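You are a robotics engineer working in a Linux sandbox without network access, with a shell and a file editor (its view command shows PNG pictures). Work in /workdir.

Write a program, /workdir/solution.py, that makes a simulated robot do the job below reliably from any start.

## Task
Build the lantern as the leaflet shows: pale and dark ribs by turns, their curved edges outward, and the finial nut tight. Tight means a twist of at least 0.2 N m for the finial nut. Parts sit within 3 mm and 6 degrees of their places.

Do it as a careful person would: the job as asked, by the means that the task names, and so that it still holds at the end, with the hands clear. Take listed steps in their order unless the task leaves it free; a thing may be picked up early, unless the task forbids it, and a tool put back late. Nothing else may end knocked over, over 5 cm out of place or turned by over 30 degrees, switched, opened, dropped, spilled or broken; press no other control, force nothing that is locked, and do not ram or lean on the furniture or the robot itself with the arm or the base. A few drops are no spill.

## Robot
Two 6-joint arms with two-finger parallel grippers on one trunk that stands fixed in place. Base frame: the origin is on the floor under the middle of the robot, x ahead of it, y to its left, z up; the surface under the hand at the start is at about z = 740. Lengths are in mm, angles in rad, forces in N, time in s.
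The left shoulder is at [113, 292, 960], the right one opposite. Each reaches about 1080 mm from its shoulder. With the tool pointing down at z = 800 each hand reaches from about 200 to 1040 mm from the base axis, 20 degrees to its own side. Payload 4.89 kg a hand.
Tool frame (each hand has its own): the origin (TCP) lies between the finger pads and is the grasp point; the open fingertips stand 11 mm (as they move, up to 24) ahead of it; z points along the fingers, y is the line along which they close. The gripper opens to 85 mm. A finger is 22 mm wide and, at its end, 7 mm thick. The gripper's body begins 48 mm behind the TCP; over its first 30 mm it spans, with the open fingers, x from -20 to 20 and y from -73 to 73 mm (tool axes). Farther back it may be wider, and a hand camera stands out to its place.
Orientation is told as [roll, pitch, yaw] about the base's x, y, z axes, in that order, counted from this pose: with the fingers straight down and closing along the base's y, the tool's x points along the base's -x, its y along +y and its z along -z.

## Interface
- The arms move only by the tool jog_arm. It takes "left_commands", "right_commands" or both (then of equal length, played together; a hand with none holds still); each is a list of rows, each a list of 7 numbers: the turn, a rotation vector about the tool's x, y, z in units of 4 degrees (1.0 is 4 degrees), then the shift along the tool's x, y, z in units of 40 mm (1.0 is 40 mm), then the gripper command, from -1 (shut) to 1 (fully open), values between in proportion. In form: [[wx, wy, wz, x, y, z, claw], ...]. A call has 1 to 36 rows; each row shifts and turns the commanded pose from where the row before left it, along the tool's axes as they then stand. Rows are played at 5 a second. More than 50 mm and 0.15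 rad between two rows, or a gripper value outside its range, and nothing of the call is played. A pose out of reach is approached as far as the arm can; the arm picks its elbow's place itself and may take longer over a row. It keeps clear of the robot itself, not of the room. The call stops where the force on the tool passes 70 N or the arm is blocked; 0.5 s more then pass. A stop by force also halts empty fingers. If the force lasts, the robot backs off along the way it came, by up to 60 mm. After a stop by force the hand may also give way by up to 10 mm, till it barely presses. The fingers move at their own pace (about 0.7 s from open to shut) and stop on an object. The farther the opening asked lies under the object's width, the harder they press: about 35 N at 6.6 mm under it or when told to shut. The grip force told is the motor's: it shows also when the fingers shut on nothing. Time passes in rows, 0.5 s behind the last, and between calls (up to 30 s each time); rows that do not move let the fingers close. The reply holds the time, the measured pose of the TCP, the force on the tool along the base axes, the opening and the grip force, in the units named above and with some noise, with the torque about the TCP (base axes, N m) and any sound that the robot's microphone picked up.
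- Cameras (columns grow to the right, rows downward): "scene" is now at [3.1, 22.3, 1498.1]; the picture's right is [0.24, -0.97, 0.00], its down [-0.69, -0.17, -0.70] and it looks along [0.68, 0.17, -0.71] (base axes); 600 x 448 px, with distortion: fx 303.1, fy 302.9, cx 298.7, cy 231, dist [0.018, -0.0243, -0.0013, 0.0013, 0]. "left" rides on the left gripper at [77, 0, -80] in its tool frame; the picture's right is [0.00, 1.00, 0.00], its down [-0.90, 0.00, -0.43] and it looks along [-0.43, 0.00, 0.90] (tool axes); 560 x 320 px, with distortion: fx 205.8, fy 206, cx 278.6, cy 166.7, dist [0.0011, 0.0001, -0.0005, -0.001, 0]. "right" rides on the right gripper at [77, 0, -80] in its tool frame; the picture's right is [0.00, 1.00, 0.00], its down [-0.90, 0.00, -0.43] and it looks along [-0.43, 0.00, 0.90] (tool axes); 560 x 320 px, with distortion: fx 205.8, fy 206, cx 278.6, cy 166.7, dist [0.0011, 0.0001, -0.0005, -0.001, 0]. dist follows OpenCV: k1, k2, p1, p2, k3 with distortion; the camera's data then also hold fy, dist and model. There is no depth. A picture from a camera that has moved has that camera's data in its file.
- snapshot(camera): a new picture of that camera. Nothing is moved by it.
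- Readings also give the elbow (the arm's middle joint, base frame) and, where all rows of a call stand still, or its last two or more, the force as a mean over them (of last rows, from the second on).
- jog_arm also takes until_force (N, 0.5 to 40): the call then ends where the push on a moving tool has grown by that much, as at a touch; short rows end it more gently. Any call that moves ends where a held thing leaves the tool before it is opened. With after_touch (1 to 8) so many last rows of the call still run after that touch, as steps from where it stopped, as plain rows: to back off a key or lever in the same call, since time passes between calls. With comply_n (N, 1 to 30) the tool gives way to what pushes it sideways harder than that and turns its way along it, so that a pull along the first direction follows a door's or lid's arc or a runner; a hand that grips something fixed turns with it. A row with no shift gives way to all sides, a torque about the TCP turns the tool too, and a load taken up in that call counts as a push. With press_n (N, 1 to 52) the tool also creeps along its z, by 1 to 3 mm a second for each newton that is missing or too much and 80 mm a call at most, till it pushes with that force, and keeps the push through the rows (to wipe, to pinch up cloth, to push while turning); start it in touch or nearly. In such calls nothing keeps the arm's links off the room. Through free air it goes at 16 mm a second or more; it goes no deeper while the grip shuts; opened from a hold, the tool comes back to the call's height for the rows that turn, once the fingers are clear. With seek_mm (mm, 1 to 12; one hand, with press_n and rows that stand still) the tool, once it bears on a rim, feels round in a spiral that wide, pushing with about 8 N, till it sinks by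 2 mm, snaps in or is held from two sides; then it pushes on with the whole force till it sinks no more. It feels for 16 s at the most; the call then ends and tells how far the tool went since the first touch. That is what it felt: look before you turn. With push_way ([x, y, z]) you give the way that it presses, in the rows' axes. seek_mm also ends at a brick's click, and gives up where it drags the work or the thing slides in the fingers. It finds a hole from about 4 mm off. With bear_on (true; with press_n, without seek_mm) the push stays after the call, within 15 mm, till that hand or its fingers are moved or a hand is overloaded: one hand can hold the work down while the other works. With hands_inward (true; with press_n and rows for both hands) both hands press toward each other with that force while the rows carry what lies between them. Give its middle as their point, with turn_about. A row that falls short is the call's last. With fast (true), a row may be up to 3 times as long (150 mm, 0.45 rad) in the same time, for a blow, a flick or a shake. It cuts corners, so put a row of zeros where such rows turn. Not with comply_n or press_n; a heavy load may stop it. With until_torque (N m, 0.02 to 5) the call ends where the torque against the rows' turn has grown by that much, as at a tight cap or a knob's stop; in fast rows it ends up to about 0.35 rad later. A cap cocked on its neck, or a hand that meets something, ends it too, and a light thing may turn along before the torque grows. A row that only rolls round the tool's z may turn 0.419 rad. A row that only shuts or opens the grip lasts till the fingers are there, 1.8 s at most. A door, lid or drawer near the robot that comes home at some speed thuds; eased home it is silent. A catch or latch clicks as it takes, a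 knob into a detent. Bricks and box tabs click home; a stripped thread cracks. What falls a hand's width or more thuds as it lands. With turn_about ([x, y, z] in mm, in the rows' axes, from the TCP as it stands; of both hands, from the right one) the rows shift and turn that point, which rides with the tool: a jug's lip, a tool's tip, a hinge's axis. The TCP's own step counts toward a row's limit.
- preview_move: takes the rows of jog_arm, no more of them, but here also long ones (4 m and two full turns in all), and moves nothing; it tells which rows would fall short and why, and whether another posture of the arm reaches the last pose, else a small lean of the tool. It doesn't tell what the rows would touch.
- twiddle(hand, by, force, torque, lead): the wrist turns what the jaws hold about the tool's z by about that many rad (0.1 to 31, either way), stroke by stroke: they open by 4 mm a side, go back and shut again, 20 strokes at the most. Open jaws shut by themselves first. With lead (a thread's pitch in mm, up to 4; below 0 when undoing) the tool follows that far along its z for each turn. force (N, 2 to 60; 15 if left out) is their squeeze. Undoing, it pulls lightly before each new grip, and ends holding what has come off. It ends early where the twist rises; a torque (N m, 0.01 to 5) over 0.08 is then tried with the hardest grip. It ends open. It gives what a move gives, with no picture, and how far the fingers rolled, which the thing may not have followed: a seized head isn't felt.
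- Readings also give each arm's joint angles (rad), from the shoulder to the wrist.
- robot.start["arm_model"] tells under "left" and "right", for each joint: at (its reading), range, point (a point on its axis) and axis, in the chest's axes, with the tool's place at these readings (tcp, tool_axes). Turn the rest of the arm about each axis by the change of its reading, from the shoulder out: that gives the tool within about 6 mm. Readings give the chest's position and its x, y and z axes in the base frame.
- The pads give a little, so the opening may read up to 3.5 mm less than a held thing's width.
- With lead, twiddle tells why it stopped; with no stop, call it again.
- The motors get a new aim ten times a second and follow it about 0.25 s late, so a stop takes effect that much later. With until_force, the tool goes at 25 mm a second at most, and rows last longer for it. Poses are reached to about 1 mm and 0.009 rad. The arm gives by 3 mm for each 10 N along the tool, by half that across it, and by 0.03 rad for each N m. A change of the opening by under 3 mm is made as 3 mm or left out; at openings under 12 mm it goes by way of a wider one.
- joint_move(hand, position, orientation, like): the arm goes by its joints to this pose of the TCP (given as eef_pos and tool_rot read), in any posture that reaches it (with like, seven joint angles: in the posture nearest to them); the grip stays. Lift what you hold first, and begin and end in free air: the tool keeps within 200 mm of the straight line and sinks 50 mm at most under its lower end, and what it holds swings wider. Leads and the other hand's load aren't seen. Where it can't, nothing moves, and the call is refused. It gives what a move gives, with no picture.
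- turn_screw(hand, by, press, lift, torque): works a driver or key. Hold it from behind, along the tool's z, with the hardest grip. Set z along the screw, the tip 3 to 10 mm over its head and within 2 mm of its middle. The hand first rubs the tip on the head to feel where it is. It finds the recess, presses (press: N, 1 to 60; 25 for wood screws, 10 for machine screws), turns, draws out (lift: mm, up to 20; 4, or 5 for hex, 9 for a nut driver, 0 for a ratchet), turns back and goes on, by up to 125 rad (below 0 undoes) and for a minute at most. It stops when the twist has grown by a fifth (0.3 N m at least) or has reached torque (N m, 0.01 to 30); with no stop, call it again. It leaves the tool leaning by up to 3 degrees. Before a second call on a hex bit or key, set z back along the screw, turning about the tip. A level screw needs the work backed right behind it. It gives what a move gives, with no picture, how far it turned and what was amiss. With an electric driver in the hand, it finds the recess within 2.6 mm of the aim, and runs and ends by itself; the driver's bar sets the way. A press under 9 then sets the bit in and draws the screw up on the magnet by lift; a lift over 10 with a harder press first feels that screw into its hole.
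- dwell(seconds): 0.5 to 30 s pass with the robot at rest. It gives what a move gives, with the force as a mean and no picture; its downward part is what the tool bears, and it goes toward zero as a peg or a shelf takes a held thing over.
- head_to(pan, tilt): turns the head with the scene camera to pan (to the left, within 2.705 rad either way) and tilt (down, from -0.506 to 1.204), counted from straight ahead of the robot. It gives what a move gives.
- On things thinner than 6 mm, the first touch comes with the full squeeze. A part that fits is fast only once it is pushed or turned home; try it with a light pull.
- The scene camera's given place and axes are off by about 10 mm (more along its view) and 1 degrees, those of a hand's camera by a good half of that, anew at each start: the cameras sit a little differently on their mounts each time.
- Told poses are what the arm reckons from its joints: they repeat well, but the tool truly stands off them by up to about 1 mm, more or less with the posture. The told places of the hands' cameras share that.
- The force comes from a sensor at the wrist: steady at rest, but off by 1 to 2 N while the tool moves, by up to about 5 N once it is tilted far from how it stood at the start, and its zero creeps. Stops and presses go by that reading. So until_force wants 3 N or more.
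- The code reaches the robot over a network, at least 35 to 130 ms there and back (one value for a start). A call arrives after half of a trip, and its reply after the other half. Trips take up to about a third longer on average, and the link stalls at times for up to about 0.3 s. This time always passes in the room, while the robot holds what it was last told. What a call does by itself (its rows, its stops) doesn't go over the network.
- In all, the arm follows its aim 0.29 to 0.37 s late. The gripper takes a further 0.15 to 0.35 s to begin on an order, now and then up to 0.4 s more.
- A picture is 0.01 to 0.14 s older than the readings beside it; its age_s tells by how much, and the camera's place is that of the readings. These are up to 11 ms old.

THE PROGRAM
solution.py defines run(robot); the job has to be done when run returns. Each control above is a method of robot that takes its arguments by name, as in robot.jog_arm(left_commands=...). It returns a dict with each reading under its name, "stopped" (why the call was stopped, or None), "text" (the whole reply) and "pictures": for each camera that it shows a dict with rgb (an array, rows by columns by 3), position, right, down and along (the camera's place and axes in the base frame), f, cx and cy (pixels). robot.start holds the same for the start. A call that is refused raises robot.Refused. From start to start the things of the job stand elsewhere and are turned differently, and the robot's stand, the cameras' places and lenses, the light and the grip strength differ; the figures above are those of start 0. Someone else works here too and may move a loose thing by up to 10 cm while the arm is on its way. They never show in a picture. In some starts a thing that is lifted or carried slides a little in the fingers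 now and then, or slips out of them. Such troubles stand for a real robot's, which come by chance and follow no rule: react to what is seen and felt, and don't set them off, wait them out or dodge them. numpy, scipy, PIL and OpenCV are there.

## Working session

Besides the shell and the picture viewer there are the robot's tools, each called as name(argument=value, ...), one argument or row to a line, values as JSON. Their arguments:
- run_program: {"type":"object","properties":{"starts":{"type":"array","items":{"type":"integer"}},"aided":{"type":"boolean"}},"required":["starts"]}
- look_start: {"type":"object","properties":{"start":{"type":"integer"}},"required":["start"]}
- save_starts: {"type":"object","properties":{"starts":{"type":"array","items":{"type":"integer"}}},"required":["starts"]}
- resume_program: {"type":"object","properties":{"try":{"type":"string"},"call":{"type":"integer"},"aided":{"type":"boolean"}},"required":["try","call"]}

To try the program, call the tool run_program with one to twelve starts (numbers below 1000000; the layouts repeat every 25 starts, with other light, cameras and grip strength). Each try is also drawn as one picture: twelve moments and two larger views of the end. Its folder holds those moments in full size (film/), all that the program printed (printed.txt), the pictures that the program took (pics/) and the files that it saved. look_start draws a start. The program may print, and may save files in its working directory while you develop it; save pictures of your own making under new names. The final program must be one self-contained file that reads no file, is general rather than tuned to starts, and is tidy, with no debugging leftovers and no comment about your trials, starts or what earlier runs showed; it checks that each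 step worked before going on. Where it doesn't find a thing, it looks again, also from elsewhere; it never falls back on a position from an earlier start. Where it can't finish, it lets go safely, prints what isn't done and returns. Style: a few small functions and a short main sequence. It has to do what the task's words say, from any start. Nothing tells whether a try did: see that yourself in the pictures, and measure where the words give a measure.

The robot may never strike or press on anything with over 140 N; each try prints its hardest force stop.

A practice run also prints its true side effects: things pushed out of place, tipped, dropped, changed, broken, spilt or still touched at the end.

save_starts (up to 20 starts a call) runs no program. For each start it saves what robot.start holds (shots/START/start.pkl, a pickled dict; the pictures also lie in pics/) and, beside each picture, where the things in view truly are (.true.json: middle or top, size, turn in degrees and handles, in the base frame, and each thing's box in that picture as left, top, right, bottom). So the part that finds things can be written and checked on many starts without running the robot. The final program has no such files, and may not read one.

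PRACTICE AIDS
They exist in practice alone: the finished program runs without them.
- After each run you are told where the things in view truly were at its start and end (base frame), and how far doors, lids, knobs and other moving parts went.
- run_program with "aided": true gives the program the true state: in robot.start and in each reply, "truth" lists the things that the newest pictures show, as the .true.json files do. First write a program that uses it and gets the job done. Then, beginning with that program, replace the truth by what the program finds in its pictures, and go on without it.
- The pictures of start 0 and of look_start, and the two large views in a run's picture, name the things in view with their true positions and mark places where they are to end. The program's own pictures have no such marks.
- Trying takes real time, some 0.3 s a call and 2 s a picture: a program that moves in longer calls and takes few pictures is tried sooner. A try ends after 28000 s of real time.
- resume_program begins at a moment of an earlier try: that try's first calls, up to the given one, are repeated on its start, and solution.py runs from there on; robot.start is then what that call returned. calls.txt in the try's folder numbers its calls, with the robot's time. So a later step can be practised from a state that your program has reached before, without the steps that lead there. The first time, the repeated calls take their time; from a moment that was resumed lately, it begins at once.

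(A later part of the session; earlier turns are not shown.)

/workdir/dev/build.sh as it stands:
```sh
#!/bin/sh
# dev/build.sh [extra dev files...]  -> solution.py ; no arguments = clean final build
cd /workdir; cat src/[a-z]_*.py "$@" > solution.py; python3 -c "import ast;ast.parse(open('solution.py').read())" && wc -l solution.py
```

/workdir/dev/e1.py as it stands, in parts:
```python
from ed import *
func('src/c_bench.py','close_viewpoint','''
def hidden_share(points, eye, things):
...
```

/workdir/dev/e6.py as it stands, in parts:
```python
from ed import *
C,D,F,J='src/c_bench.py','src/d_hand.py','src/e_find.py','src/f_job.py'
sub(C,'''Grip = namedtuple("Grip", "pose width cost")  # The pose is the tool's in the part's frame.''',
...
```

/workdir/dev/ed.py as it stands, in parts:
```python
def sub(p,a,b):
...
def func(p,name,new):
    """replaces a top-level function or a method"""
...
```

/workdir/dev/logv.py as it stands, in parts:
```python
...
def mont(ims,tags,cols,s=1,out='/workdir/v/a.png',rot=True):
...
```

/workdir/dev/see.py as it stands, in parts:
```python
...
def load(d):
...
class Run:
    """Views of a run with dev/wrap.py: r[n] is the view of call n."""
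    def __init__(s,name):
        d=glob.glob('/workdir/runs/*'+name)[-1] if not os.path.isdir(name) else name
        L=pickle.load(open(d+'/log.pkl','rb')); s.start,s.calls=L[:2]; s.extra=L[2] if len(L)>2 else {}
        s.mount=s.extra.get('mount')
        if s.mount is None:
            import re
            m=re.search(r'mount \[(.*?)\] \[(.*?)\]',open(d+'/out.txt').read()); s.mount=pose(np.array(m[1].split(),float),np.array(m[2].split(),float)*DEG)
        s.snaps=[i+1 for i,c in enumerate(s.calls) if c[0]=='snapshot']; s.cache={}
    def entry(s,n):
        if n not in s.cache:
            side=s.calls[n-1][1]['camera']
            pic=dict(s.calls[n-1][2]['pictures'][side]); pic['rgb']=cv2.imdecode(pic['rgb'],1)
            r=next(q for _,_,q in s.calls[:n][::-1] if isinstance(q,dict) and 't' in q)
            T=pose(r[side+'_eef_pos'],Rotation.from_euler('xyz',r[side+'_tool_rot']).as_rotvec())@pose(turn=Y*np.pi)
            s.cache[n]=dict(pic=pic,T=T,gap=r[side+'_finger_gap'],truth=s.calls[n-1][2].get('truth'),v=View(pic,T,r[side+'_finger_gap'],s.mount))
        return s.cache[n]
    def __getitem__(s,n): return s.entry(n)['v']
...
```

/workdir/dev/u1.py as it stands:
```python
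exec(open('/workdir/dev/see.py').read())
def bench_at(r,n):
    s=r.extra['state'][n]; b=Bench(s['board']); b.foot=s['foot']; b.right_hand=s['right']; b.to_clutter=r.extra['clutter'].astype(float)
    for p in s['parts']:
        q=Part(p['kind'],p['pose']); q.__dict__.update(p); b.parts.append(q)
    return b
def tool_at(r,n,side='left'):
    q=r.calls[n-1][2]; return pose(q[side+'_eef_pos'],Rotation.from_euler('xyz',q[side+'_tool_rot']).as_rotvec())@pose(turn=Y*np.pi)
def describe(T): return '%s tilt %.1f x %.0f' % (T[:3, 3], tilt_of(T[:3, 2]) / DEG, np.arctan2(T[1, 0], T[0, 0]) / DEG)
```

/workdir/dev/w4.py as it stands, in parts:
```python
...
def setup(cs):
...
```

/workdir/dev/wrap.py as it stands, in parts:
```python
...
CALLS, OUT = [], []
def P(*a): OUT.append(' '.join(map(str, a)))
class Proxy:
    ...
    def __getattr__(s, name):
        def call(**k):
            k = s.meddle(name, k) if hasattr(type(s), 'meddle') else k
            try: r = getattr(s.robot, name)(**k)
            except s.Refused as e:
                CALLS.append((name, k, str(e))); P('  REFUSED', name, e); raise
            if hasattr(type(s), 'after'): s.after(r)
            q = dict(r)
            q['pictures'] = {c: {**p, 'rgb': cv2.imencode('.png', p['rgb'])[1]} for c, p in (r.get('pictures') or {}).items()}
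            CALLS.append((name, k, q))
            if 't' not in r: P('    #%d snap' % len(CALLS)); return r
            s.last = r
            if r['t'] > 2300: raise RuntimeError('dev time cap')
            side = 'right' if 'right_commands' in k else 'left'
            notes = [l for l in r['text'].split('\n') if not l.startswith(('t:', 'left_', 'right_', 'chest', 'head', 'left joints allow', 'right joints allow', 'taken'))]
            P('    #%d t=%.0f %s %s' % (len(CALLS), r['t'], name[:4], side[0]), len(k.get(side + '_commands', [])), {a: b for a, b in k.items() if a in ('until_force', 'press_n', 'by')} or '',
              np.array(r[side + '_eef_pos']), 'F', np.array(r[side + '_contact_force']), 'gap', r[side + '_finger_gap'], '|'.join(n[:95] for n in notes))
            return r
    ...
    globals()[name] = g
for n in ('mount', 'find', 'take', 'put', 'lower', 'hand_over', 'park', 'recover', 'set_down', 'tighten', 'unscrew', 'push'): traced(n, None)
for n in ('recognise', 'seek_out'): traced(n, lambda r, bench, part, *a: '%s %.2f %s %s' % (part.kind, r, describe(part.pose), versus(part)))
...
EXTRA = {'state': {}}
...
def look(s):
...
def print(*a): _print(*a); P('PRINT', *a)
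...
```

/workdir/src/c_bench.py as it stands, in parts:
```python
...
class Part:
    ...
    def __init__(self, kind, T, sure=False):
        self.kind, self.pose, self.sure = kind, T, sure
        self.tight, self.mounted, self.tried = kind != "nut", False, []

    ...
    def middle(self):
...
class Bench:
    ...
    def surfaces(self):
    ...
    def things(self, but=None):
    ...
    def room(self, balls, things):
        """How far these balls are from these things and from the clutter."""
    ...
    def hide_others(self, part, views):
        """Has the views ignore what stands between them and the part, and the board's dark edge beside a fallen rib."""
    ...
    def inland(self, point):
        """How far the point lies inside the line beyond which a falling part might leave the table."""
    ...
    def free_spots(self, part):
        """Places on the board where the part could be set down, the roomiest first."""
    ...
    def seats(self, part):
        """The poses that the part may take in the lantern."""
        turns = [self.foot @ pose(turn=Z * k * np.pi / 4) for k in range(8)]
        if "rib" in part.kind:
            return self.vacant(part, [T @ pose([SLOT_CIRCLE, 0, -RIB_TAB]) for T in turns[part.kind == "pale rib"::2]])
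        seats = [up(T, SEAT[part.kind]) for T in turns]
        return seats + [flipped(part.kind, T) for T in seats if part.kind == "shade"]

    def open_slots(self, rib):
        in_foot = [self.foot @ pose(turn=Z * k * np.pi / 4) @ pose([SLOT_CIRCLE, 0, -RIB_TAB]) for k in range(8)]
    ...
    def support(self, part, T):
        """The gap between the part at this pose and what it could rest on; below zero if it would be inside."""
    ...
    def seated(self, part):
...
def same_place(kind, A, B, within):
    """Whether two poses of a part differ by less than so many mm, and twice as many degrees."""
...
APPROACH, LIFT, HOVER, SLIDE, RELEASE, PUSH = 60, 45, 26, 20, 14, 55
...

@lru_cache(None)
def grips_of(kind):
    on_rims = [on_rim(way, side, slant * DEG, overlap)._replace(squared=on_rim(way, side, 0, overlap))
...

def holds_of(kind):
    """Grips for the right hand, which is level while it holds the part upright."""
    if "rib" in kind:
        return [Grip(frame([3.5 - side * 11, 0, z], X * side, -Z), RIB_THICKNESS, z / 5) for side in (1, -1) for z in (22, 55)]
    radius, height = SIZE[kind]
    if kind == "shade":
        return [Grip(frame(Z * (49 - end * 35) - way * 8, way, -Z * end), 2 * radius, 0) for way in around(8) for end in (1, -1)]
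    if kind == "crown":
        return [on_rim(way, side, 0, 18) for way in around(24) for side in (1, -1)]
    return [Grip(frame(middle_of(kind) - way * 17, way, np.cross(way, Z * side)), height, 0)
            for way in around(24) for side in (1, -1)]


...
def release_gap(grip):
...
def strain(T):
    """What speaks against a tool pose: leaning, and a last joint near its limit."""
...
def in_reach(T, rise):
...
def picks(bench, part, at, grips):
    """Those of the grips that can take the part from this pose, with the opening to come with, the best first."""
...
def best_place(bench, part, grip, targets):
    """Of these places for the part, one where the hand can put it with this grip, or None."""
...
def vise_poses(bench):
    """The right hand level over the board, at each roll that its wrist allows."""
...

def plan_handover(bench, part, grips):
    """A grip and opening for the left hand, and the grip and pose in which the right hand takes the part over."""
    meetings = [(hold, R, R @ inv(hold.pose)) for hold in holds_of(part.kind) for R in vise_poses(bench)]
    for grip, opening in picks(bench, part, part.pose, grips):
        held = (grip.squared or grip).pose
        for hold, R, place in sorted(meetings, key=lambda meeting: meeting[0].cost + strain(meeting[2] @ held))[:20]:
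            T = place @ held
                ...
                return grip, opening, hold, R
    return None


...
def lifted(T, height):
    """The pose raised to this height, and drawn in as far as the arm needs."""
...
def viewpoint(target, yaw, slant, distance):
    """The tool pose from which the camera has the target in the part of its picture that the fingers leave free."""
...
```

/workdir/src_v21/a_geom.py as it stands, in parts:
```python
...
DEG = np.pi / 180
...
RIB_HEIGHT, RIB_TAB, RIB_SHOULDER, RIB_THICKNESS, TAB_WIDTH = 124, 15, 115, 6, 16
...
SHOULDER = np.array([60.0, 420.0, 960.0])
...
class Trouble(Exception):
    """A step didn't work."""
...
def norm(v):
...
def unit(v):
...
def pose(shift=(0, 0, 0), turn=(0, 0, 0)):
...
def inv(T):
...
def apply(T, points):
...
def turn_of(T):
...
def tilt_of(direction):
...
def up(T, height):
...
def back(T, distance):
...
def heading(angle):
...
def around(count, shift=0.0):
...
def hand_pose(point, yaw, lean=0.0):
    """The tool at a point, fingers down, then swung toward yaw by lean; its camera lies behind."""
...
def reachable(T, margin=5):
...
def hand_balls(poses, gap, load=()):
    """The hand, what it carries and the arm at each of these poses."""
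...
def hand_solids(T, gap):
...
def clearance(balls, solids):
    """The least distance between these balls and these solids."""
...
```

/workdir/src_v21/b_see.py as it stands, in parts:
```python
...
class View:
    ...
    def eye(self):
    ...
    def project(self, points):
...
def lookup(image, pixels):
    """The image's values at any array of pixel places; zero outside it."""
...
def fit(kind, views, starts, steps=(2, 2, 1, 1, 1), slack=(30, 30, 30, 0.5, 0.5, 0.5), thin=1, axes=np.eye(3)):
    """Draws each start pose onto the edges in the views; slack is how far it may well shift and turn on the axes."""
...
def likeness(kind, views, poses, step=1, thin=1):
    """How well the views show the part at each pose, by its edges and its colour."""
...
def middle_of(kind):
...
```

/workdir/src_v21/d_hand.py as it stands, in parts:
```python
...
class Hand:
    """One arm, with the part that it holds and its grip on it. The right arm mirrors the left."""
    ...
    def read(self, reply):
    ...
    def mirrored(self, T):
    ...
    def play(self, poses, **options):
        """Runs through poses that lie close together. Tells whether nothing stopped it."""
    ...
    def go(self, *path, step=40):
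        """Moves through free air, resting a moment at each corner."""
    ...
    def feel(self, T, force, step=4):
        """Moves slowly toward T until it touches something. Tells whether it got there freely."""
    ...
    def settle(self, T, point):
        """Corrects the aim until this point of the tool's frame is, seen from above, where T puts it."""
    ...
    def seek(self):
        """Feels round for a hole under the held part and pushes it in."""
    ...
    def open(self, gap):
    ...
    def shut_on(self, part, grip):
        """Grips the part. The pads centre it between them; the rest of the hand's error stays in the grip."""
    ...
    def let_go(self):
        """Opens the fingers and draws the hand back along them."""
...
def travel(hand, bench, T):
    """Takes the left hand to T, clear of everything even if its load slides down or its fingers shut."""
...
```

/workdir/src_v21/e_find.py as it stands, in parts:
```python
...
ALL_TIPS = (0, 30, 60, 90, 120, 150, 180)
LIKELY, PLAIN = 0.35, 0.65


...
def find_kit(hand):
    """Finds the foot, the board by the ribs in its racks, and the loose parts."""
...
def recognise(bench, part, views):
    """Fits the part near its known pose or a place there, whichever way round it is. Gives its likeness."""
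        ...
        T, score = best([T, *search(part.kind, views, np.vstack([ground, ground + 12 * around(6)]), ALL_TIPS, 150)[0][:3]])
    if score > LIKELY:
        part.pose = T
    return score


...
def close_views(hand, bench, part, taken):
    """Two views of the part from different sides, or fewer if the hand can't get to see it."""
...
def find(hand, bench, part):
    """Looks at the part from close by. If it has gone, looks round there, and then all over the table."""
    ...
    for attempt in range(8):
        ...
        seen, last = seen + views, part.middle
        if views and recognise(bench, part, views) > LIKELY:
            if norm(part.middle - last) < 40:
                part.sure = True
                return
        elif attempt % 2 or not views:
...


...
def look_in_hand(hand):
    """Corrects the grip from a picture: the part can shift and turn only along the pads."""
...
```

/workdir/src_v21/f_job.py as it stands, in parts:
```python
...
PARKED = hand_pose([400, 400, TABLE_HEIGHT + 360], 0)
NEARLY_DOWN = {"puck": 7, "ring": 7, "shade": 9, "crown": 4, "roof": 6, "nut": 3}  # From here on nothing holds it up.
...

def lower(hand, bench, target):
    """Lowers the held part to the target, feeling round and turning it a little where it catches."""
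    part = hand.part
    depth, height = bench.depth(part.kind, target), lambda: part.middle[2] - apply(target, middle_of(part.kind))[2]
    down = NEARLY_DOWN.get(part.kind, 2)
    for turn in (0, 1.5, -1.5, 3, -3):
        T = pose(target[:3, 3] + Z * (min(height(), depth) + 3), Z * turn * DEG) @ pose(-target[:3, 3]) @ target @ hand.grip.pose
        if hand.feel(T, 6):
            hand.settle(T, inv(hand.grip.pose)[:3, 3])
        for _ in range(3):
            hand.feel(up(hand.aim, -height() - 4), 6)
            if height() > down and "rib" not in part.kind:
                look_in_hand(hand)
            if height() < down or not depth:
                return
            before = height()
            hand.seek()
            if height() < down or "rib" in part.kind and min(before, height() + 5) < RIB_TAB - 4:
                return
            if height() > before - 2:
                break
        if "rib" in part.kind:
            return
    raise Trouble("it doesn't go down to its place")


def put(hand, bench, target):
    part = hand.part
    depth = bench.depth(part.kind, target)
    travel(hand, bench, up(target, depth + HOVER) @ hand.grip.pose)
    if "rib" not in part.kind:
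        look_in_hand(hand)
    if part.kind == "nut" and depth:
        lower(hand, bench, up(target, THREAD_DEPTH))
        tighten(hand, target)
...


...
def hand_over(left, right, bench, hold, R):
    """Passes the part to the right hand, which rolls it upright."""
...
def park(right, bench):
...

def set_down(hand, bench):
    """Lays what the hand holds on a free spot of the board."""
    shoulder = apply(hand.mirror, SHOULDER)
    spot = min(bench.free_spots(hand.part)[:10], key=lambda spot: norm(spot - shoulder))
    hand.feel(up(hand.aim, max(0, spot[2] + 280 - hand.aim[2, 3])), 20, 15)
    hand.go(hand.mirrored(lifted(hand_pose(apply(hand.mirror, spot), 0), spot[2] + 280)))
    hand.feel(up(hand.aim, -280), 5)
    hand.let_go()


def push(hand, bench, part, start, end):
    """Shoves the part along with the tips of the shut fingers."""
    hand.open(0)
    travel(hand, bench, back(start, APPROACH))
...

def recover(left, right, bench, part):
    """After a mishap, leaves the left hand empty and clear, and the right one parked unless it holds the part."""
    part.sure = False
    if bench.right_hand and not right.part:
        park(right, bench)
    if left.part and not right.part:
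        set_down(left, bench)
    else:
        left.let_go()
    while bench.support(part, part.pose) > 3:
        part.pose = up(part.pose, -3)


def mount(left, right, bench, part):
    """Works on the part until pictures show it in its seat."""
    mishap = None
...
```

```bash
cd /workdir/dev; cat > e2.py <<'EOF'
from ed import *
func('src/c_bench.py','plan_handover','''
def plan_meeting(bench, kind, grip):
    """The grip and pose in which the right hand can take over a part that the left one holds like this."""
    meetings = [(hold, R, R @ inv(hold.pose) @ grip.pose) for R in vise_poses(bench) for hold in holds_of(kind)]
    for hold, R, T in sorted(meetings, key=lambda meeting: meeting[0].cost + strain(meeting[2]))[:20]:
        other = hand_solids(R, release_gap(hold)) + hand_solids(back(R, 40), release_gap(hold))
        if in_reach(T, 0) and clearance(hand_balls([T, back(T, 30)], release_gap(grip)), other) > 2:
            return hold, R
    return None


def plan_handover(bench, part, grips):
    for grip, opening in picks(bench, part, part.pose, grips):
        if meeting := plan_meeting(bench, part.kind, grip.squared or grip):
            return grip, opening, *meeting
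    return None
''')
sub('src/c_bench.py','def holds_of(kind):','@lru_cache(None)\ndef holds_of(kind):')
sub('src/c_bench.py','''self.tight, self.mounted, self.tried = kind != "nut", False, []''','''self.tight, self.mounted, self.upset, self.tried = kind != "nut", False, False, []''')
sub('src/e_find.py','''    if score > LIKELY:
        part.pose = T
    return score
''','''    for seat in [seat for seat in bench.seats(part) if same_place(part.kind, part.pose, seat, 4)][:1]:
        T, score = max((T, score), (seat, likeness(part.kind, views, seat)[0] + FELT), key=lambda fit: fit[1])
    if score > LIKELY:
        part.pose = T
    return score
''')
sub('src/e_find.py','LIKELY, PLAIN = 0.35, 0.65','LIKELY, PLAIN = 0.35, 0.65\nFELT = 0.05  # What it adds to a likeness that the hand has felt the part go down there.')
sub('src/e_find.py','''        if views and recognise(bench, part, views) > LIKELY:
            if norm(part.middle - last) < 40:
                part.sure = True
''','''        if views and (score := recognise(bench, part, views)) > LIKELY:
            if norm(part.middle - last) < 40:
                if not bench.seated(part) and (part.upset or score < PLAIN):
                    recognise(bench, part, views + close_views(hand, bench, part, views))
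                part.sure = True
''')
func('src/f_job.py','lower','''
def lower(hand, bench, target):
    """Lowers the held part to the target, feeling round and turning it a little where it catches."""
    part = hand.part
    depth, height = bench.depth(part.kind, target), lambda: part.middle[2] - apply(target, middle_of(part.kind))[2]
    down, is_rib = NEARLY_DOWN.get(part.kind, 2), "rib" in part.kind
    for turn in (0,) if is_rib else (0, 1.5, -1.5, 3, -3):
        T = pose(target[:3, 3] + Z * (min(height(), depth) + 3), Z * turn * DEG) @ pose(-target[:3, 3]) @ target @ hand.grip.pose
        if hand.feel(T, 6):
            hand.settle(T, inv(hand.grip.pose)[:3, 3])
        for _ in range(3):
            hand.feel(up(hand.aim, -height() - 4), 6)
            if height() > down and not is_rib:
                look_in_hand(hand)
            if height() < down or not depth:
                return
            before = height()
            hand.seek()
            if height() < (RIB_TAB - 4 if is_rib else down):
                return
            if height() > before - 2:
                break
    raise Trouble("it doesn't go down to its place")


def gauge(hand, bench, slot):
    """Stands the held rib on the foot beside its slot, to feel how far it has slid in the fingers."""
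    beside = up(slot @ pose(Y * RIB_THICKNESS), RIB_TAB)
    travel(hand, bench, up(beside, HOVER) @ hand.grip.pose)
    if hand.feel(up(beside, -SLIDE) @ hand.grip.pose, 5):
        raise Trouble("it doesn't meet the foot")
    hand.grip = hand.grip._replace(pose=up(hand.grip.pose, (hand.part.pose - beside)[2, 3]))
    hand.play([up(hand.aim, 3)])
''')
sub('src/f_job.py','''    travel(hand, bench, up(target, depth + HOVER) @ hand.grip.pose)
    if "rib" not in part.kind:
        look_in_hand(hand)
''','''    if "rib" in part.kind:
        gauge(hand, bench, target)
    else:
        travel(hand, bench, up(target, depth + HOVER) @ hand.grip.pose)
        look_in_hand(hand)
''')
func('src/f_job.py','set_down','''
def set_down(hand, bench):
    """Lowers what the hand holds onto a free spot of the board, a round part upright if the grip allows."""
    part, spots, height = hand.part, bench.free_spots(hand.part)[:10], bench.board[2, 3] + 280
    T = hand_pose(min(apply(hand.mirror, spots), key=lambda spot: norm(spot - SHOULDER)), 0)
    if hand.side == "left" and "rib" not in part.kind:
        target = best_place(bench, part, hand.grip, [pose(spot, Z * k * np.pi / 4) for spot in spots for k in range(8)])
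        T = T if target is None else target @ hand.grip.pose
    hand.feel(up(hand.aim, max(0, height - hand.aim[2, 3])), 20, 15)
    hand.go(hand.mirrored(lifted(T, height)))
    hand.feel(up(hand.aim, -280), 5)
    hand.let_go()
''')
func('src/f_job.py','recover','''
def recover(left, right, bench, part):
    """After a mishap, empties the left hand. A rib that it still holds goes to the right one, to be gripped anew."""
    part.sure, part.upset, passing = False, True, bool(bench.right_hand)
    if passing and not right.part:
        park(right, bench)
    if right.part or not left.part:
        left.let_go()
    elif meeting := "rib" in part.kind and not passing and plan_meeting(bench, part.kind, left.grip):
        hand_over(left, right, bench, *meeting)
    else:
        set_down(left, bench)
    while bench.support(part, part.pose) > 3:
        part.pose = up(part.pose, -3)
''')
sub('dev/wrap.py',"'unscrew', 'push')","'unscrew', 'push', 'gauge')")
sub('dev/wrap.py',"r['t'] > 2300","r['t'] > 1800")
EOF
python3 e2.py; python3 v1.py | tail -1; cat > w7.py <<'EOF'
exec(open('/workdir/dev/u1.py').read())
r=Run('021_start355'); n=max(k for k in r.extra['state'] if k<390); b=bench_at(r,n)
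for g in [g for g in grips_of('dark rib') if g.cost==0][::7]:
    m=plan_meeting(b,'dark rib',g._replace(pose=up(g.pose,17))); print(describe(g.pose), m and (describe(m[0].pose),describe(m[1])))
EOF
python3 w7.py
```

```text
0.4480029765519398 [763.5  254.57 761.14] tilt 0.0 x -45
[ 18.69   0.   121.11] tilt 130.0 x 180 ('[-7.5  0.  22. ] tilt 90.0 x 0', '[ 686.17  205.39 1009.22] tilt 90.0 x -45')
[  6.32   0.   123.42] tilt 165.0 x 180 ('[-7.5  0.  22. ] tilt 90.0 x 0', '[ 686.17  205.39 1009.22] tilt 90.0 x 0')
[ -8.35   0.   123.69] tilt 160.0 x 180 ('[-7.5  0.  22. ] tilt 90.0 x 0', '[ 686.17  205.39 1009.22] tilt 90.0 x 0')
[-18.69   0.   121.11] tilt 130.0 x -0 ('[14.5  0.  22. ] tilt 90.0 x 0', '[ 686.17  205.39 1009.22] tilt 90.0 x -45')
[ -6.32   0.   123.42] tilt 165.0 x -0 ('[14.5  0.  22. ] tilt 90.0 x 0', '[ 686.17  205.39 1009.22] tilt 90.0 x 0')
[  8.35  -0.   123.69] tilt 160.0 x -0 ('[14.5  0.  22. ] tilt 90.0 x 0', '[ 686.17  205.39 1009.22] tilt 90.0 x 0')
```

```bash
cd /workdir; cat > dev/nut.py <<'EOF'


# ---- data collection: drops the nut again and again and looks at it
def _run(robot):
    left, right = Hand(robot, "left"), Hand(robot, "right")
    right.go(right.mirrored(PARKED)); bench = find_kit(left)
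    nut = next(p for p in bench.parts if p.kind == 'nut'); rng = np.random.default_rng(int(abs(sum(robot.start['left_eef_pos'])) * 10))
    EXTRA['groups'] = []
    def truth():
        tr = next(q.get('truth') for n, k, q in CALLS[::-1] if n == 'snapshot') or []
        return next((t for t in tr if 'nut' in t['name']), None)
    find(left, bench, nut)
    for k in range(12):
        try:
            grips = [g for g in grips_of('nut') if g.pose[2, 2] < -0.9]
            grip, opening = next(picks(bench, nut, nut.pose, grips))
            travel(left, bench, back(nut.pose @ grip.pose, APPROACH)); left.open(opening + 10)
            left.feel(up(nut.pose @ grip.pose, 2), 8, 8); left.shut_on(nut, grip); left.feel(up(left.aim, 50), 20, 15)
            spots = [s for s in bench.free_spots(nut)[:25] if bench.inland(s) > 60]; spot = spots[rng.integers(len(spots))]
            for _ in range(30):
                T = hand_pose(spot + Z * rng.uniform(45, 90), rng.uniform(-3, 3), rng.uniform(0, 55) * DEG)
                if reachable(T) and bench.room(hand_balls([T], 60), bench.things(nut) + bench.surfaces()) > 10: break
            travel(left, bench, T); left.open(50); left.play([left.aim] * 8); nut.pose = pose(spot)
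            travel(left, bench, viewpoint(spot, turn_of(bench.board)[2] + 90 * DEG, 25 * DEG, 400)); left.look(); t = truth()
            if not t or t['centre'][2] < 700: return
            nut.pose = pose(np.array(t['centre']) - Z * 12); n0 = len(CALLS); views = []
            for _ in range(3): views += close_views(left, bench, nut, views)
            t = truth() or t; nut.pose = pose(np.array(t['centre']) - Z * 12)
            EXTRA['groups'].append((t, [i + 1 for i in range(n0, len(CALLS)) if CALLS[i][0] == 'snapshot'])); P('CASE', t)
        except (Trouble, StopIteration) as e:
            P('TROUBLE', e)
            left.let_go(); views = close_views(left, bench, nut, []); t = truth()
            if not t: return
            nut.pose = pose(np.array(t['centre']) - Z * 12)
EOF
dev/build.sh dev/wrap.py dev/nut.py
```

```text
1728 solution.py
```

run_program(
  starts=[350,354,343,224,342],
  aided=true,
)

```text
start 350: the program ran to its end; ended at 656 s after 297 calls; force stops 0; side effects: none; picture: runs/022_start350/film.png
truly, at the start (base frame, mm): battery puck middle [802.0, 482.0, 758.0], turned 50.0 degrees; lamp ring middle [581.0, 283.0, 756.0], turned -13.0 degrees; tube shade middle [960.0, 216.0, 789.0], turned 27.0 degrees; pale rib middle [879.0, 505.0, 813.0], turned 45.0 degrees; dark rib middle [549.0, 104.0, 813.0], turned -135.0 degrees; pale rib middle [584.0, 68.0, 813.0], turned -135.0 degrees; dark rib middle [915.0, 469.0, 813.0], turned 45.0 degrees; pale rib middle [985.0, 398.0, 813.0], turned 45.0 degrees; dark rib middle [514.0, 139.0, 813.0], turned -135.0 degrees; pale rib middle [620.0, 33.0, 813.0], turned -135.0 degrees; dark rib middle [950.0, 434.0, 813.0], turned 45.0 degrees; slotted crown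 middle [709.0, 133.0, 760.0], turned -135.0 degrees; lantern roof middle [874.0, 166.0, 758.0], turned 84.0 degrees; finial nut middle [616.0, 227.0, 762.0], turned -40.0 degrees; address label middle [525.0, -108.0, 815.0], turned -135.0 degrees; label feeder middle [559.0, -142.0, 777.0], turned -135.0 degrees
truly, at the end (base frame, mm): battery puck middle [802.0, 482.0, 758.0], turned 50.0 degrees; lamp ring middle [581.0, 283.0, 756.0], turned -13.0 degrees; tube shade middle [960.0, 216.0, 789.0], turned 27.0 degrees; pale rib middle [879.0, 505.0, 813.0], turned 45.0 degrees; dark rib middle [549.0, 104.0, 813.0], turned -135.0 degrees; pale rib middle [584.0, 68.0, 813.0], turned -135.0 degrees; dark rib middle [915.0, 469.0, 813.0], turned 45.0 degrees; pale rib middle [985.0, 398.0, 813.0], turned 45.0 degrees; dark rib middle [514.0, 139.0, 813.0], turned -135.0 degrees; pale rib middle [620.0, 33.0, 813.0], turned -135.0 degrees; dark rib middle [950.0, 434.0, 813.0], turned 45.0 degrees; slotted crown middle [709.0, 133.0, 760.0], turned -135.0 degrees; lantern roof middle [874.0, 166.0, 757.0], turned 84.0 degrees; finial nut middle [852.0, 381.0, 762.0], turned -36.0 degrees; lantern foot middle [728.0, 290.0, 840.0], turned -135.0 degrees; lantern kit board middle [753.0, 265.0, 753.0], turned -135.0 degrees
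t 655.5 calls 297

start 354: the program ran to its end; ended at 681 s after 302 calls; force stops 0; side effects: none; picture: runs/022_start354/film.png
truly, at the start (base frame, mm): battery puck middle [863.0, 423.0, 758.0], turned 130.0 degrees; lamp ring middle [612.0, 338.0, 752.0], turned 178.0 degrees; tube shade middle [931.0, 349.0, 799.0], turned -21.0 degrees; pale rib middle [879.0, 505.0, 813.0], turned 45.0 degrees; dark rib middle [549.0, 104.0, 813.0], turned -135.0 degrees; pale rib middle [584.0, 68.0, 813.0], turned -135.0 degrees; dark rib middle [915.0, 469.0, 813.0], turned 45.0 degrees; pale rib middle [985.0, 398.0, 813.0], turned 45.0 degrees; dark rib middle [514.0, 139.0, 813.0], turned -135.0 degrees; pale rib middle [620.0, 33.0, 813.0], turned -135.0 degrees; dark rib middle [950.0, 434.0, 813.0], turned 45.0 degrees; slotted crown middle [771.0, 42.0, 757.0], turned -56.0 degrees; lantern roof middle [893.0, 178.0, 757.0], turned 57.0 degrees; finial nut middle [525.0, 220.0, 762.0], turned 104.0 degrees; address label middle [525.0, -108.0, 815.0], turned -135.0 degrees; label feeder middle [559.0, -142.0, 777.0], turned -135.0 degrees
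truly, at the end (base frame, mm): battery puck middle [863.0, 423.0, 758.0], turned 130.0 degrees; lamp ring middle [612.0, 338.0, 752.0], turned 178.0 degrees; tube shade middle [931.0, 349.0, 799.0], turned -21.0 degrees; pale rib middle [879.0, 505.0, 813.0], turned 45.0 degrees; dark rib middle [549.0, 104.0, 813.0], turned -135.0 degrees; pale rib middle [584.0, 68.0, 813.0], turned -135.0 degrees; dark rib middle [915.0, 469.0, 813.0], turned 45.0 degrees; pale rib middle [985.0, 398.0, 813.0], turned 45.0 degrees; dark rib middle [514.0, 139.0, 813.0], turned -135.0 degrees; pale rib middle [620.0, 33.0, 813.0], turned -135.0 degrees; dark rib middle [950.0, 434.0, 813.0], turned 45.0 degrees; slotted crown middle [771.0, 42.0, 757.0], turned -56.0 degrees; lantern roof middle [893.0, 178.0, 757.0], turned 57.0 degrees; finial nut middle [649.0, 114.0, 762.0], turned 106.0 degrees; address label middle [525.0, -108.0, 815.0], turned -135.0 degrees; label feeder middle [559.0, -142.0, 777.0], turned -135.0 degrees
t 680.9 calls 302

start 343: the program ran to its end; ended at 622 s after 281 calls; force stops 0; side effects: none; picture: runs/022_start343/film.png
truly, at the start (base frame, mm): battery puck middle [812.0, 367.0, 758.0], turned 144.0 degrees; lamp ring middle [520.0, -2.0, 752.0], turned -175.0 degrees; tube shade middle [1090.0, 372.0, 795.0], turned -1.0 degrees; pale rib middle [879.0, 505.0, 813.0], turned 45.0 degrees; dark rib middle [549.0, 104.0, 813.0], turned -135.0 degrees; pale rib middle [584.0, 68.0, 813.0], turned -135.0 degrees; dark rib middle [915.0, 469.0, 813.0], turned 45.0 degrees; pale rib middle [985.0, 398.0, 813.0], turned 45.0 degrees; dark rib middle [514.0, 139.0, 813.0], turned -135.0 degrees; pale rib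 middle [620.0, 33.0, 813.0], turned -135.0 degrees; dark rib middle [950.0, 434.0, 813.0], turned 45.0 degrees; slotted crown middle [762.0, 59.0, 758.0], turned 111.0 degrees; lantern roof middle [882.0, 156.0, 756.0], turned -94.0 degrees; finial nut middle [595.0, 235.0, 762.0], turned 132.0 degrees; address label middle [525.0, -108.0, 815.0], turned -135.0 degrees; label feeder middle [559.0, -142.0, 777.0], turned -135.0 degrees
truly, at the end (base frame, mm): battery puck middle [812.0, 367.0, 758.0], turned 144.0 degrees; lamp ring middle [520.0, -2.0, 752.0], turned -175.0 degrees; tube shade middle [1090.0, 372.0, 795.0], turned -1.0 degrees; pale rib middle [879.0, 505.0, 813.0], turned 45.0 degrees; dark rib middle [549.0, 104.0, 813.0], turned -135.0 degrees; pale rib middle [584.0, 68.0, 813.0], turned -135.0 degrees; dark rib middle [915.0, 469.0, 813.0], turned 45.0 degrees; pale rib middle [985.0, 398.0, 813.0], turned 45.0 degrees; dark rib middle [514.0, 139.0, 813.0], turned -135.0 degrees; pale rib middle [620.0, 33.0, 813.0], turned -135.0 degrees; dark rib middle [950.0, 434.0, 813.0], turned 45.0 degrees; slotted crown middle [762.0, 59.0, 758.0], turned 111.0 degrees; lantern roof middle [882.0, 156.0, 756.0], turned -94.0 degrees; finial nut middle [663.0, 93.0, 762.0], turned 134.0 degrees; address label middle [525.0, -108.0, 815.0], turned -135.0 degrees; label feeder middle [559.0, -142.0, 777.0], turned -135.0 degrees
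t 621.9 calls 281

start 224: the program ran to its end; ended at 547 s after 262 calls; force stops 0; side effects: none; picture: runs/022_start224/film.png
truly, at the start (base frame, mm): battery puck middle [851.0, 371.0, 758.0], turned 86.0 degrees; lamp ring middle [565.0, 262.0, 756.0], turned -121.0 degrees; tube shade middle [948.0, 335.0, 799.0], turned 124.0 degrees; pale rib middle [879.0, 505.0, 813.0], turned 45.0 degrees; dark rib middle [549.0, 104.0, 813.0], turned -135.0 degrees; pale rib middle [584.0, 68.0, 813.0], turned -135.0 degrees; dark rib middle [915.0, 469.0, 813.0], turned 45.0 degrees; pale rib middle [985.0, 398.0, 813.0], turned 45.0 degrees; dark rib middle [514.0, 139.0, 813.0], turned -135.0 degrees; pale rib middle [620.0, 33.0, 813.0], turned -135.0 degrees; dark rib middle [950.0, 434.0, 813.0], turned 45.0 degrees; slotted crown middle [768.0, 78.0, 760.0], turned -52.0 degrees; lantern roof middle [1063.0, 390.0, 761.0], turned 22.0 degrees; finial nut middle [575.0, 172.0, 762.0], turned -151.0 degrees; address label middle [525.0, -108.0, 815.0], turned -135.0 degrees; label feeder middle [559.0, -142.0, 777.0], turned -135.0 degrees
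truly, at the end (base frame, mm): battery puck middle [851.0, 371.0, 758.0], turned 86.0 degrees; lamp ring middle [565.0, 262.0, 756.0], turned -121.0 degrees; tube shade middle [948.0, 335.0, 799.0], turned 124.0 degrees; dark rib middle [549.0, 104.0, 813.0], turned -135.0 degrees; pale rib middle [584.0, 68.0, 813.0], turned -135.0 degrees; pale rib middle [985.0, 398.0, 813.0], turned 45.0 degrees; dark rib middle [514.0, 139.0, 813.0], turned -135.0 degrees; pale rib middle [620.0, 33.0, 813.0], turned -135.0 degrees; dark rib middle [950.0, 434.0, 813.0], turned 45.0 degrees; slotted crown middle [768.0, 77.0, 760.0], turned -52.0 degrees; finial nut middle [668.0, 90.0, 762.0], turned 47.0 degrees; lantern kit board middle [753.0, 265.0, 753.0], turned -135.0 degrees; lantern foot middle [728.0, 290.0, 840.0], turned -135.0 degrees; lantern leaflet middle [1073.0, 74.0, 873.0], turned -135.0 degrees; address label middle [525.0, -108.0, 815.0], turned -135.0 degrees; label feeder middle [559.0, -142.0, 777.0], turned -135.0 degrees
t 547.3 calls 262

start 342: the program ran to its end; ended at 649 s after 283 calls; force stops 0; side effects: none; picture: runs/022_start342/film.png
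truly, at the start (base frame, mm): battery puck middle [793.0, 477.0, 758.0], turned 95.0 degrees; lamp ring middle [716.0, 430.0, 755.0], turned 129.0 degrees; tube shade middle [904.0, 322.0, 799.0], turned -123.0 degrees; pale rib middle [879.0, 505.0, 813.0], turned 45.0 degrees; dark rib middle [549.0, 104.0, 813.0], turned -135.0 degrees; pale rib middle [584.0, 68.0, 813.0], turned -135.0 degrees; dark rib middle [915.0, 469.0, 813.0], turned 45.0 degrees; pale rib middle [985.0, 398.0, 813.0], turned 45.0 degrees; dark rib middle [514.0, 139.0, 813.0], turned -135.0 degrees; pale rib middle [620.0, 33.0, 813.0], turned -135.0 degrees; dark rib middle [950.0, 434.0, 813.0], turned 45.0 degrees; slotted crown middle [709.0, 133.0, 760.0], turned -135.0 degrees; lantern roof middle [923.0, 206.0, 757.0], turned 124.0 degrees; finial nut middle [592.0, 231.0, 762.0], turned 100.0 degrees; address label middle [525.0, -108.0, 815.0], turned -135.0 degrees; label feeder middle [559.0, -142.0, 777.0], turned -135.0 degrees
truly, at the end (base frame, mm): battery puck middle [793.0, 477.0, 758.0], turned 95.0 degrees; lamp ring middle [716.0, 430.0, 755.0], turned 129.0 degrees; tube shade middle [904.0, 322.0, 799.0], turned -123.0 degrees; pale rib middle [879.0, 505.0, 813.0], turned 45.0 degrees; dark rib middle [549.0, 104.0, 813.0], turned -135.0 degrees; pale rib middle [584.0, 68.0, 813.0], turned -135.0 degrees; dark rib middle [915.0, 469.0, 813.0], turned 45.0 degrees; dark rib middle [514.0, 139.0, 813.0], turned -135.0 degrees; pale rib middle [620.0, 33.0, 813.0], turned -135.0 degrees; dark rib middle [950.0, 434.0, 813.0], turned 45.0 degrees; slotted crown middle [709.0, 133.0, 760.0], turned -135.0 degrees; lantern roof middle [923.0, 206.0, 757.0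], turned 124.0 degrees; finial nut middle [590.0, 151.0, 762.0], turned -112.0 degrees; address label middle [525.0, -108.0, 815.0], turned -135.0 degrees; label feeder middle [559.0, -142.0, 777.0], turned -135.0 degrees; lantern foot middle [728.0, 290.0, 840.0], turned -135.0 degrees
t 648.4 calls 283
```

```bash
cd /workdir/dev; grep -c TROUBLE ../runs/022*/out.txt; cat > w8.py <<'EOF'
exec(open('/workdir/dev/u1.py').read())
G=[]
for d in sorted(glob.glob('/workdir/runs/022_*')):
    r=Run(d)
    for t,ns in r.extra['groups']:
        G.append([dict(run=d[14:],n=n,t=t,view=(r.entry(n)['pic'],r.entry(n)['T'],r.entry(n)['gap']),mount=r.mount,state=r.extra['state'][n]) for n in ns])
    print([(t['tilt'],len(ns),t['centre'][2]) for t,ns in r.extra['groups']])
pickle.dump(G,open('nutgroups.pkl','wb'))
for g in G[:12]:
    c=np.array(g[0]['t']['centre']); print([(round(np.arctan2(w[1],w[0])/DEG),round(tilt_of(w)/DEG)) for w in (unit(np.array(x['view'][0]['position'])-c) for x in g)])
EOF
python3 w8.py
```

```text
../runs/022_start224/out.txt:3
../runs/022_start342/out.txt:1
../runs/022_start343/out.txt:2
../runs/022_start350/out.txt:0
../runs/022_start354/out.txt:0
[(0, 6, 762.0), (48, 6, 765.0), (180, 6, 762.0), (180, 6, 762.0), (90, 6, 764.0), (90, 6, 764.0), (0, 6, 762.0), (0, 6, 762.0), (0, 6, 762.0)]
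[(48, 6, 765.0), (48, 6, 765.0), (0, 6, 762.0), (0, 6, 762.0), (48, 6, 765.0), (48, 6, 765.0), (48, 6, 765.0), (153, 6, 763.0), (180, 6, 762.0), (180, 6, 762.0), (180, 6, 762.0)]
[(48, 6, 765.0), (180, 6, 762.0), (180, 6, 762.0), (180, 6, 762.0), (180, 6, 762.0), (180, 6, 762.0), (180, 6, 762.0), (157, 6, 763.0), (180, 6, 762.0), (180, 6, 762.0)]
[(59, 6, 765.0), (180, 6, 762.0), (180, 6, 762.0), (122, 6, 764.0), (180, 6, 762.0), (180, 6, 762.0), (180, 6, 762.0), (122, 6, 764.0), (90, 6, 764.0), (153, 6, 763.0), (180, 6, 762.0), (180, 6, 762.0)]
[(48, 6, 765.0), (90, 6, 764.0), (90, 6, 764.0), (180, 6, 762.0), (180, 6, 762.0), (90, 6, 764.0), (180, 6, 762.0), (180, 6, 762.0), (180, 6, 762.0), (180, 6, 762.0), (180, 6, 762.0), (180, 6, 762.0)]
[(135, 25), (105, 62), (60, 40), (16, 12), (15, 40), (-120, 40)]
[(135, 25), (105, 62), (60, 40), (-135, 40), (-45, 25), (-90, 40)]
[(135, 25), (105, 62), (60, 40), (-135, 40), (-45, 25), (-60, 50)]
[(134, 25), (105, 62), (60, 40), (30, 62), (0, 12), (15, 40)]
[(135, 25), (165, 62), (-135, 40), (-45, 25), (-75, 50), (105, 62)]
[(135, 25), (165, 62), (-136, 40), (-45, 25), (-75, 50), (105, 62)]
[(135, 25), (165, 62), (-135, 40), (-45, 25), (-75, 50), (105, 62)]
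[(135, 25), (105, 62), (60, 40), (150, 62), (-136, 40), (-45, 25)]
[(135, 25), (105, 62), (60, 40), (-1, 12), (15, 40), (45, 62)]
[(135, 25), (105, 62), (15, 25), (-165, 62), (-105, 25), (-135, 50)]
[(135, 25), (-165, 62), (-106, 25), (90, 62), (16, 25), (60, 40)]
[(135, 25), (105, 62), (45, 40), (-150, 40), (-60, 25), (-105, 25)]
```

```bash
cd /workdir/dev; cat > w9.py <<'EOF'
exec(open('/workdir/dev/w4.py').read().split("if __name__")[0])
G=pickle.load(open('/workdir/dev/nutgroups.pkl','rb'))
AXES=[(t,a) for t in range(0,181,12) for n in [max(1,round(30*np.sin(t*DEG)))] for a in np.arange(n)*2*np.pi/n]
TURNS=np.array([pose(turn=heading(a)*t*DEG)@pose(-middle_of('nut')) for t,a in AXES]); TILT=np.array([t for t,a in AXES])
def shape(rc=8,rh=13.2,dome=((13.2,17.5),(11,20.4),(6.8,23),(2.7,24)),zh=6):
    return np.vstack([around(24)*r+Z*z for r,z in ((rc,0),(rh,zh),*dome)])
WAYS=around(24)[:,:2]; RAD=np.arange(0,20,.25)
def observed(view,middle,thr=-.55):
    scale=view.lens['f']/norm(view.eye[:3,3]-middle); pix=view.project(middle)+WAYS[:,None]*RAD[:,None]*scale
    c=lookup(view.colour,pix); brass=c[...,2]/np.maximum(c[...,0],.25)<thr
    r=(np.maximum.accumulate(brass[:,::-1],1).sum(1))*.25
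    return ((WAYS*r[:,None])@WAYS.T).max(0),scale
def terms(view,middle,S,thr=-.55):
    seen,scale=observed(view,middle,thr); P=pose(middle)@TURNS
    pts=np.einsum('hij,pj->hpi',P[:,:3,:3],S)+P[:,None,:3,3]
    drawn=(view.project(pts)@WAYS.T).max(1)/scale
    mis=np.square(np.abs(np.fft.rfft(seen-drawn)[:,2:]/24)).sum(1)*2
    hole=P[:,:3,3]; facing=(-P[:,:3,2]*unit(view.eye[:3,3]-hole)).sum(1)
    b=view.colour[...,0]; ref=np.median(lookup(b,view.project(middle)+WAYS*8*scale))
    dark=lookup(b,view.project(hole))/ref
    return mis,facing,dark,seen.mean()
def centre(cs):
    b,part,views=setup(cs); b.hide_others(part,views)
    T=fit('nut',views,part.pose,(2,1,1,1),(9,9,9,1e-4,1e-4,1e-4))[0]
    return views,apply(T,middle_of('nut'))
if __name__=='__main__':
    ims=[];tags=[]
    for g in G[::5]:
        views,m=centre(g)
        for v in views[:4]:
            c=v.colour; q=np.clip(-c[...,2]/np.maximum(c[...,0],.25)*150,0,255).astype(np.uint8); px=v.project(m)
            for im in (v.lens['rgb'],np.dstack([q,q*(q>.55*150),q])): ims.append(cv2.getRectSubPix(cv2.resize(im,None,fx=4,fy=4,interpolation=cv2.INTER_LINEAR),(136,136),tuple(map(float,4*(px+.5))))); tags.append(str(g[0]['t']['tilt']))
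    mont(ims[:64],tags[:64],8)
EOF
python3 w9.py
```

```text
(no output)
```

View /workdir/v/a.png

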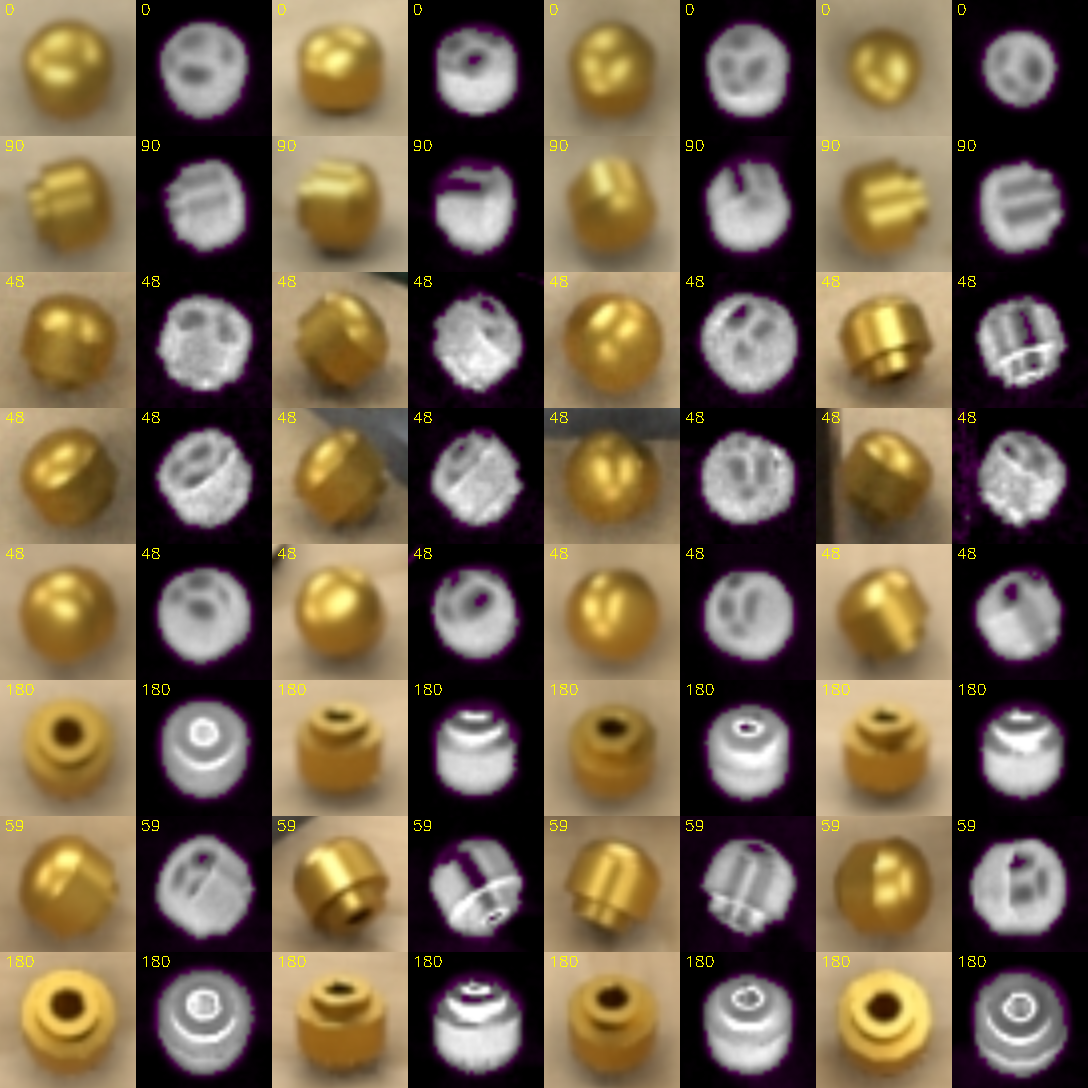

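```bash
cd /workdir/dev; cat > w10.py <<'EOF'
exec(open('/workdir/dev/w9.py').read().split("if __name__")[0])
ALL=[g for g in G]+[list(p) for p in PAIRS]
CM=[centre(g[:4]) for g in ALL]; truth=np.array([g[0]['t']['tilt'] for g in ALL])
def run(S,thr,hw,verbose=False,nv=4):
    res=[]
    for g,(views,m) in zip(ALL,CM):
        T=[terms(v,m,S,thr) for v in views[:nv]]
        mis=sum(t[0] for t in T); hole=sum(np.clip(t[1]*3-.3,0,1)*(np.clip(t[2],.3,.9)-.6) for t in T)
        tot=mis+hw*hole; i=tot.argmin(); t=g[0]['t']['tilt']; ok=np.abs(TILT-t)<=13
        res.append((t,TILT[i],tot[i],mis[i],tot[~ok].min()-tot[ok].min(),tot[0]-tot.min(),np.mean([t[3] for t in T]),len(views)))
        if verbose: print(g[0]['run'][-3:],np.array(res[-1]))
    return np.array(res)
if __name__=='__main__':
  for thr in (-.35,-.45,-.55):
    for hw in (0,.3,1):
        R=run(shape(),thr,hw); e=np.abs(R[:,0]-R[:,1]); f=R[:,7]==4
        print(thr,hw,'4 views ok %.2f'%(e[f]<=14).mean(),'2 views ok %.2f'%(e[~f]<=14).mean(),'mis',np.median(R[f,3]).round(3))
EOF
time python3 w10.py
```

```text
Traceback (most recent call last):
  File "/workdir/dev/w10.py", line 1, in <module>
    exec(open('/workdir/dev/w9.py').read().split("if __name__")[0])
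    ~~~~^^^^^^^^^^^^^^^^^^^^^^^^^^^^^^^^^^^^^^^^^^^^^^^^^^^^^^^^^^^
  File "<string>", line 1
    exec(open('/workdir/dev/w4.py').read().split("
                                                 ^
SyntaxError: unterminated string literal (detected at line 1)

real	0m0.040s
user	0m0.028s
sys	0m0.009s
```

```bash
cd /workdir/dev; sed -i '1s/.*/exec(open("w9.py").read().rsplit("if __name__",1)[0])/' w10.py; time python3 w10.py
```

```text
-0.35 0 4 views ok 0.65 2 views ok 0.70 mis 0.456
-0.35 0.3 4 views ok 0.93 2 views ok 0.84 mis 0.463
-0.35 1 4 views ok 0.98 2 views ok 0.84 mis 0.554
-0.45 0 4 views ok 0.70 2 views ok 0.77 mis 0.407
-0.45 0.3 4 views ok 0.91 2 views ok 0.86 mis 0.437
-0.45 1 4 views ok 1.00 2 views ok 0.88 mis 0.515
-0.55 0 4 views ok 0.76 2 views ok 0.73 mis 0.407
-0.55 0.3 4 views ok 0.98 2 views ok 0.86 mis 0.427
-0.55 1 4 views ok 1.00 2 views ok 0.86 mis 0.484
real	0m46.643s
user	0m43.322s
sys	0m3.199s
```

```bash
cd /workdir/dev; cat > w11.py <<'EOF'
exec(open("w10.py").read().rsplit("if __name__",1)[0])
def rep(tag,S,thr=-.5,hw=1):
    R=run(S,thr,hw); e=np.abs(R[:,0]-R[:,1]); f=R[:,7]==4
    print(tag,'4v ok %.2f'%(e[f]<=14).mean(),'2v ok %.2f'%(e[~f]<=14).mean(),'mis',np.median(R[f,3]).round(3),'margin',np.percentile(R[f,4],[0,10,50])); return R
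R=rep('base',shape())
rep('rc9',shape(rc=9)); rep('rc7',shape(rc=7.2))
rep('dome',shape(dome=((13.2,18),(10.5,21),(7,23),(2.7,24))))
rep('dome2',shape(dome=((13.2,17.5),(11.5,21),(7.5,23.3),(2.7,24))))
rep('zh5',shape(zh=5)); rep('zh7',shape(zh=7))
e=np.abs(R[:,0]-R[:,1]); print(R[(e>12)|(R[:,0]<20)&(R[:,5]>0)])
EOF
time python3 w11.py
```

```text
base 4v ok 1.00 2v ok 0.91 mis 0.502 margin [0.05 0.2  0.48]
rc9 4v ok 1.00 2v ok 0.88 mis 0.425 margin [0.01 0.21 0.5 ]
rc7 4v ok 1.00 2v ok 0.84 mis 0.552 margin [0.02 0.14 0.43]
dome 4v ok 1.00 2v ok 0.88 mis 0.499 margin [0.08 0.22 0.52]
dome2 4v ok 0.98 2v ok 0.91 mis 0.429 margin [-0.11  0.26  0.52]
zh5 4v ok 0.96 2v ok 0.88 mis 0.503 margin [-0.15  0.14  0.44]
zh7 4v ok 1.00 2v ok 0.88 mis 0.572 margin [0.02 0.21 0.49]
[[59.   72.    0.35  0.66  0.22  0.81 14.45  4.  ]
 [ 0.   72.    0.54  0.54 -0.03  0.03 14.61  2.  ]
 [ 0.   12.    0.84  0.84  0.09  0.16 14.81  2.  ]
 [ 0.   12.    0.16  0.16  0.04  0.02 15.32  2.  ]
 [14.   12.    0.72  0.72  0.02  0.31 14.4   2.  ]
 [ 0.   12.    0.14  0.14  0.17  0.   14.42  2.  ]
 [ 0.   96.    0.59  0.57 -0.59  0.6  15.06  2.  ]
 [ 0.   12.    0.14  0.14  0.13  0.   14.54  2.  ]
 [ 0.   12.    0.16  0.16  0.11  0.   14.53  2.  ]
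 [ 0.   12.    0.11  0.11  0.12  0.04 14.35  2.  ]
 [ 0.   12.    0.17  0.17  0.11  0.03 14.36  2.  ]
 [90.   36.    0.4   0.4  -0.06  0.32 14.12  2.  ]
 [ 0.   84.    0.97  0.97 -0.56  0.68 14.82  2.  ]
 [14.   72.    1.14  1.14 -0.5   1.12 15.28  2.  ]
 [ 0.   12.    0.18  0.18  0.12  0.07 14.45  2.  ]
 [ 0.   12.    0.28  0.28  0.03  0.02 14.51  2.  ]
 [90.   60.    0.23  0.23 -0.08  0.3  14.21  2.  ]]
real	0m34.216s
user	0m31.572s
sys	0m2.668s
```

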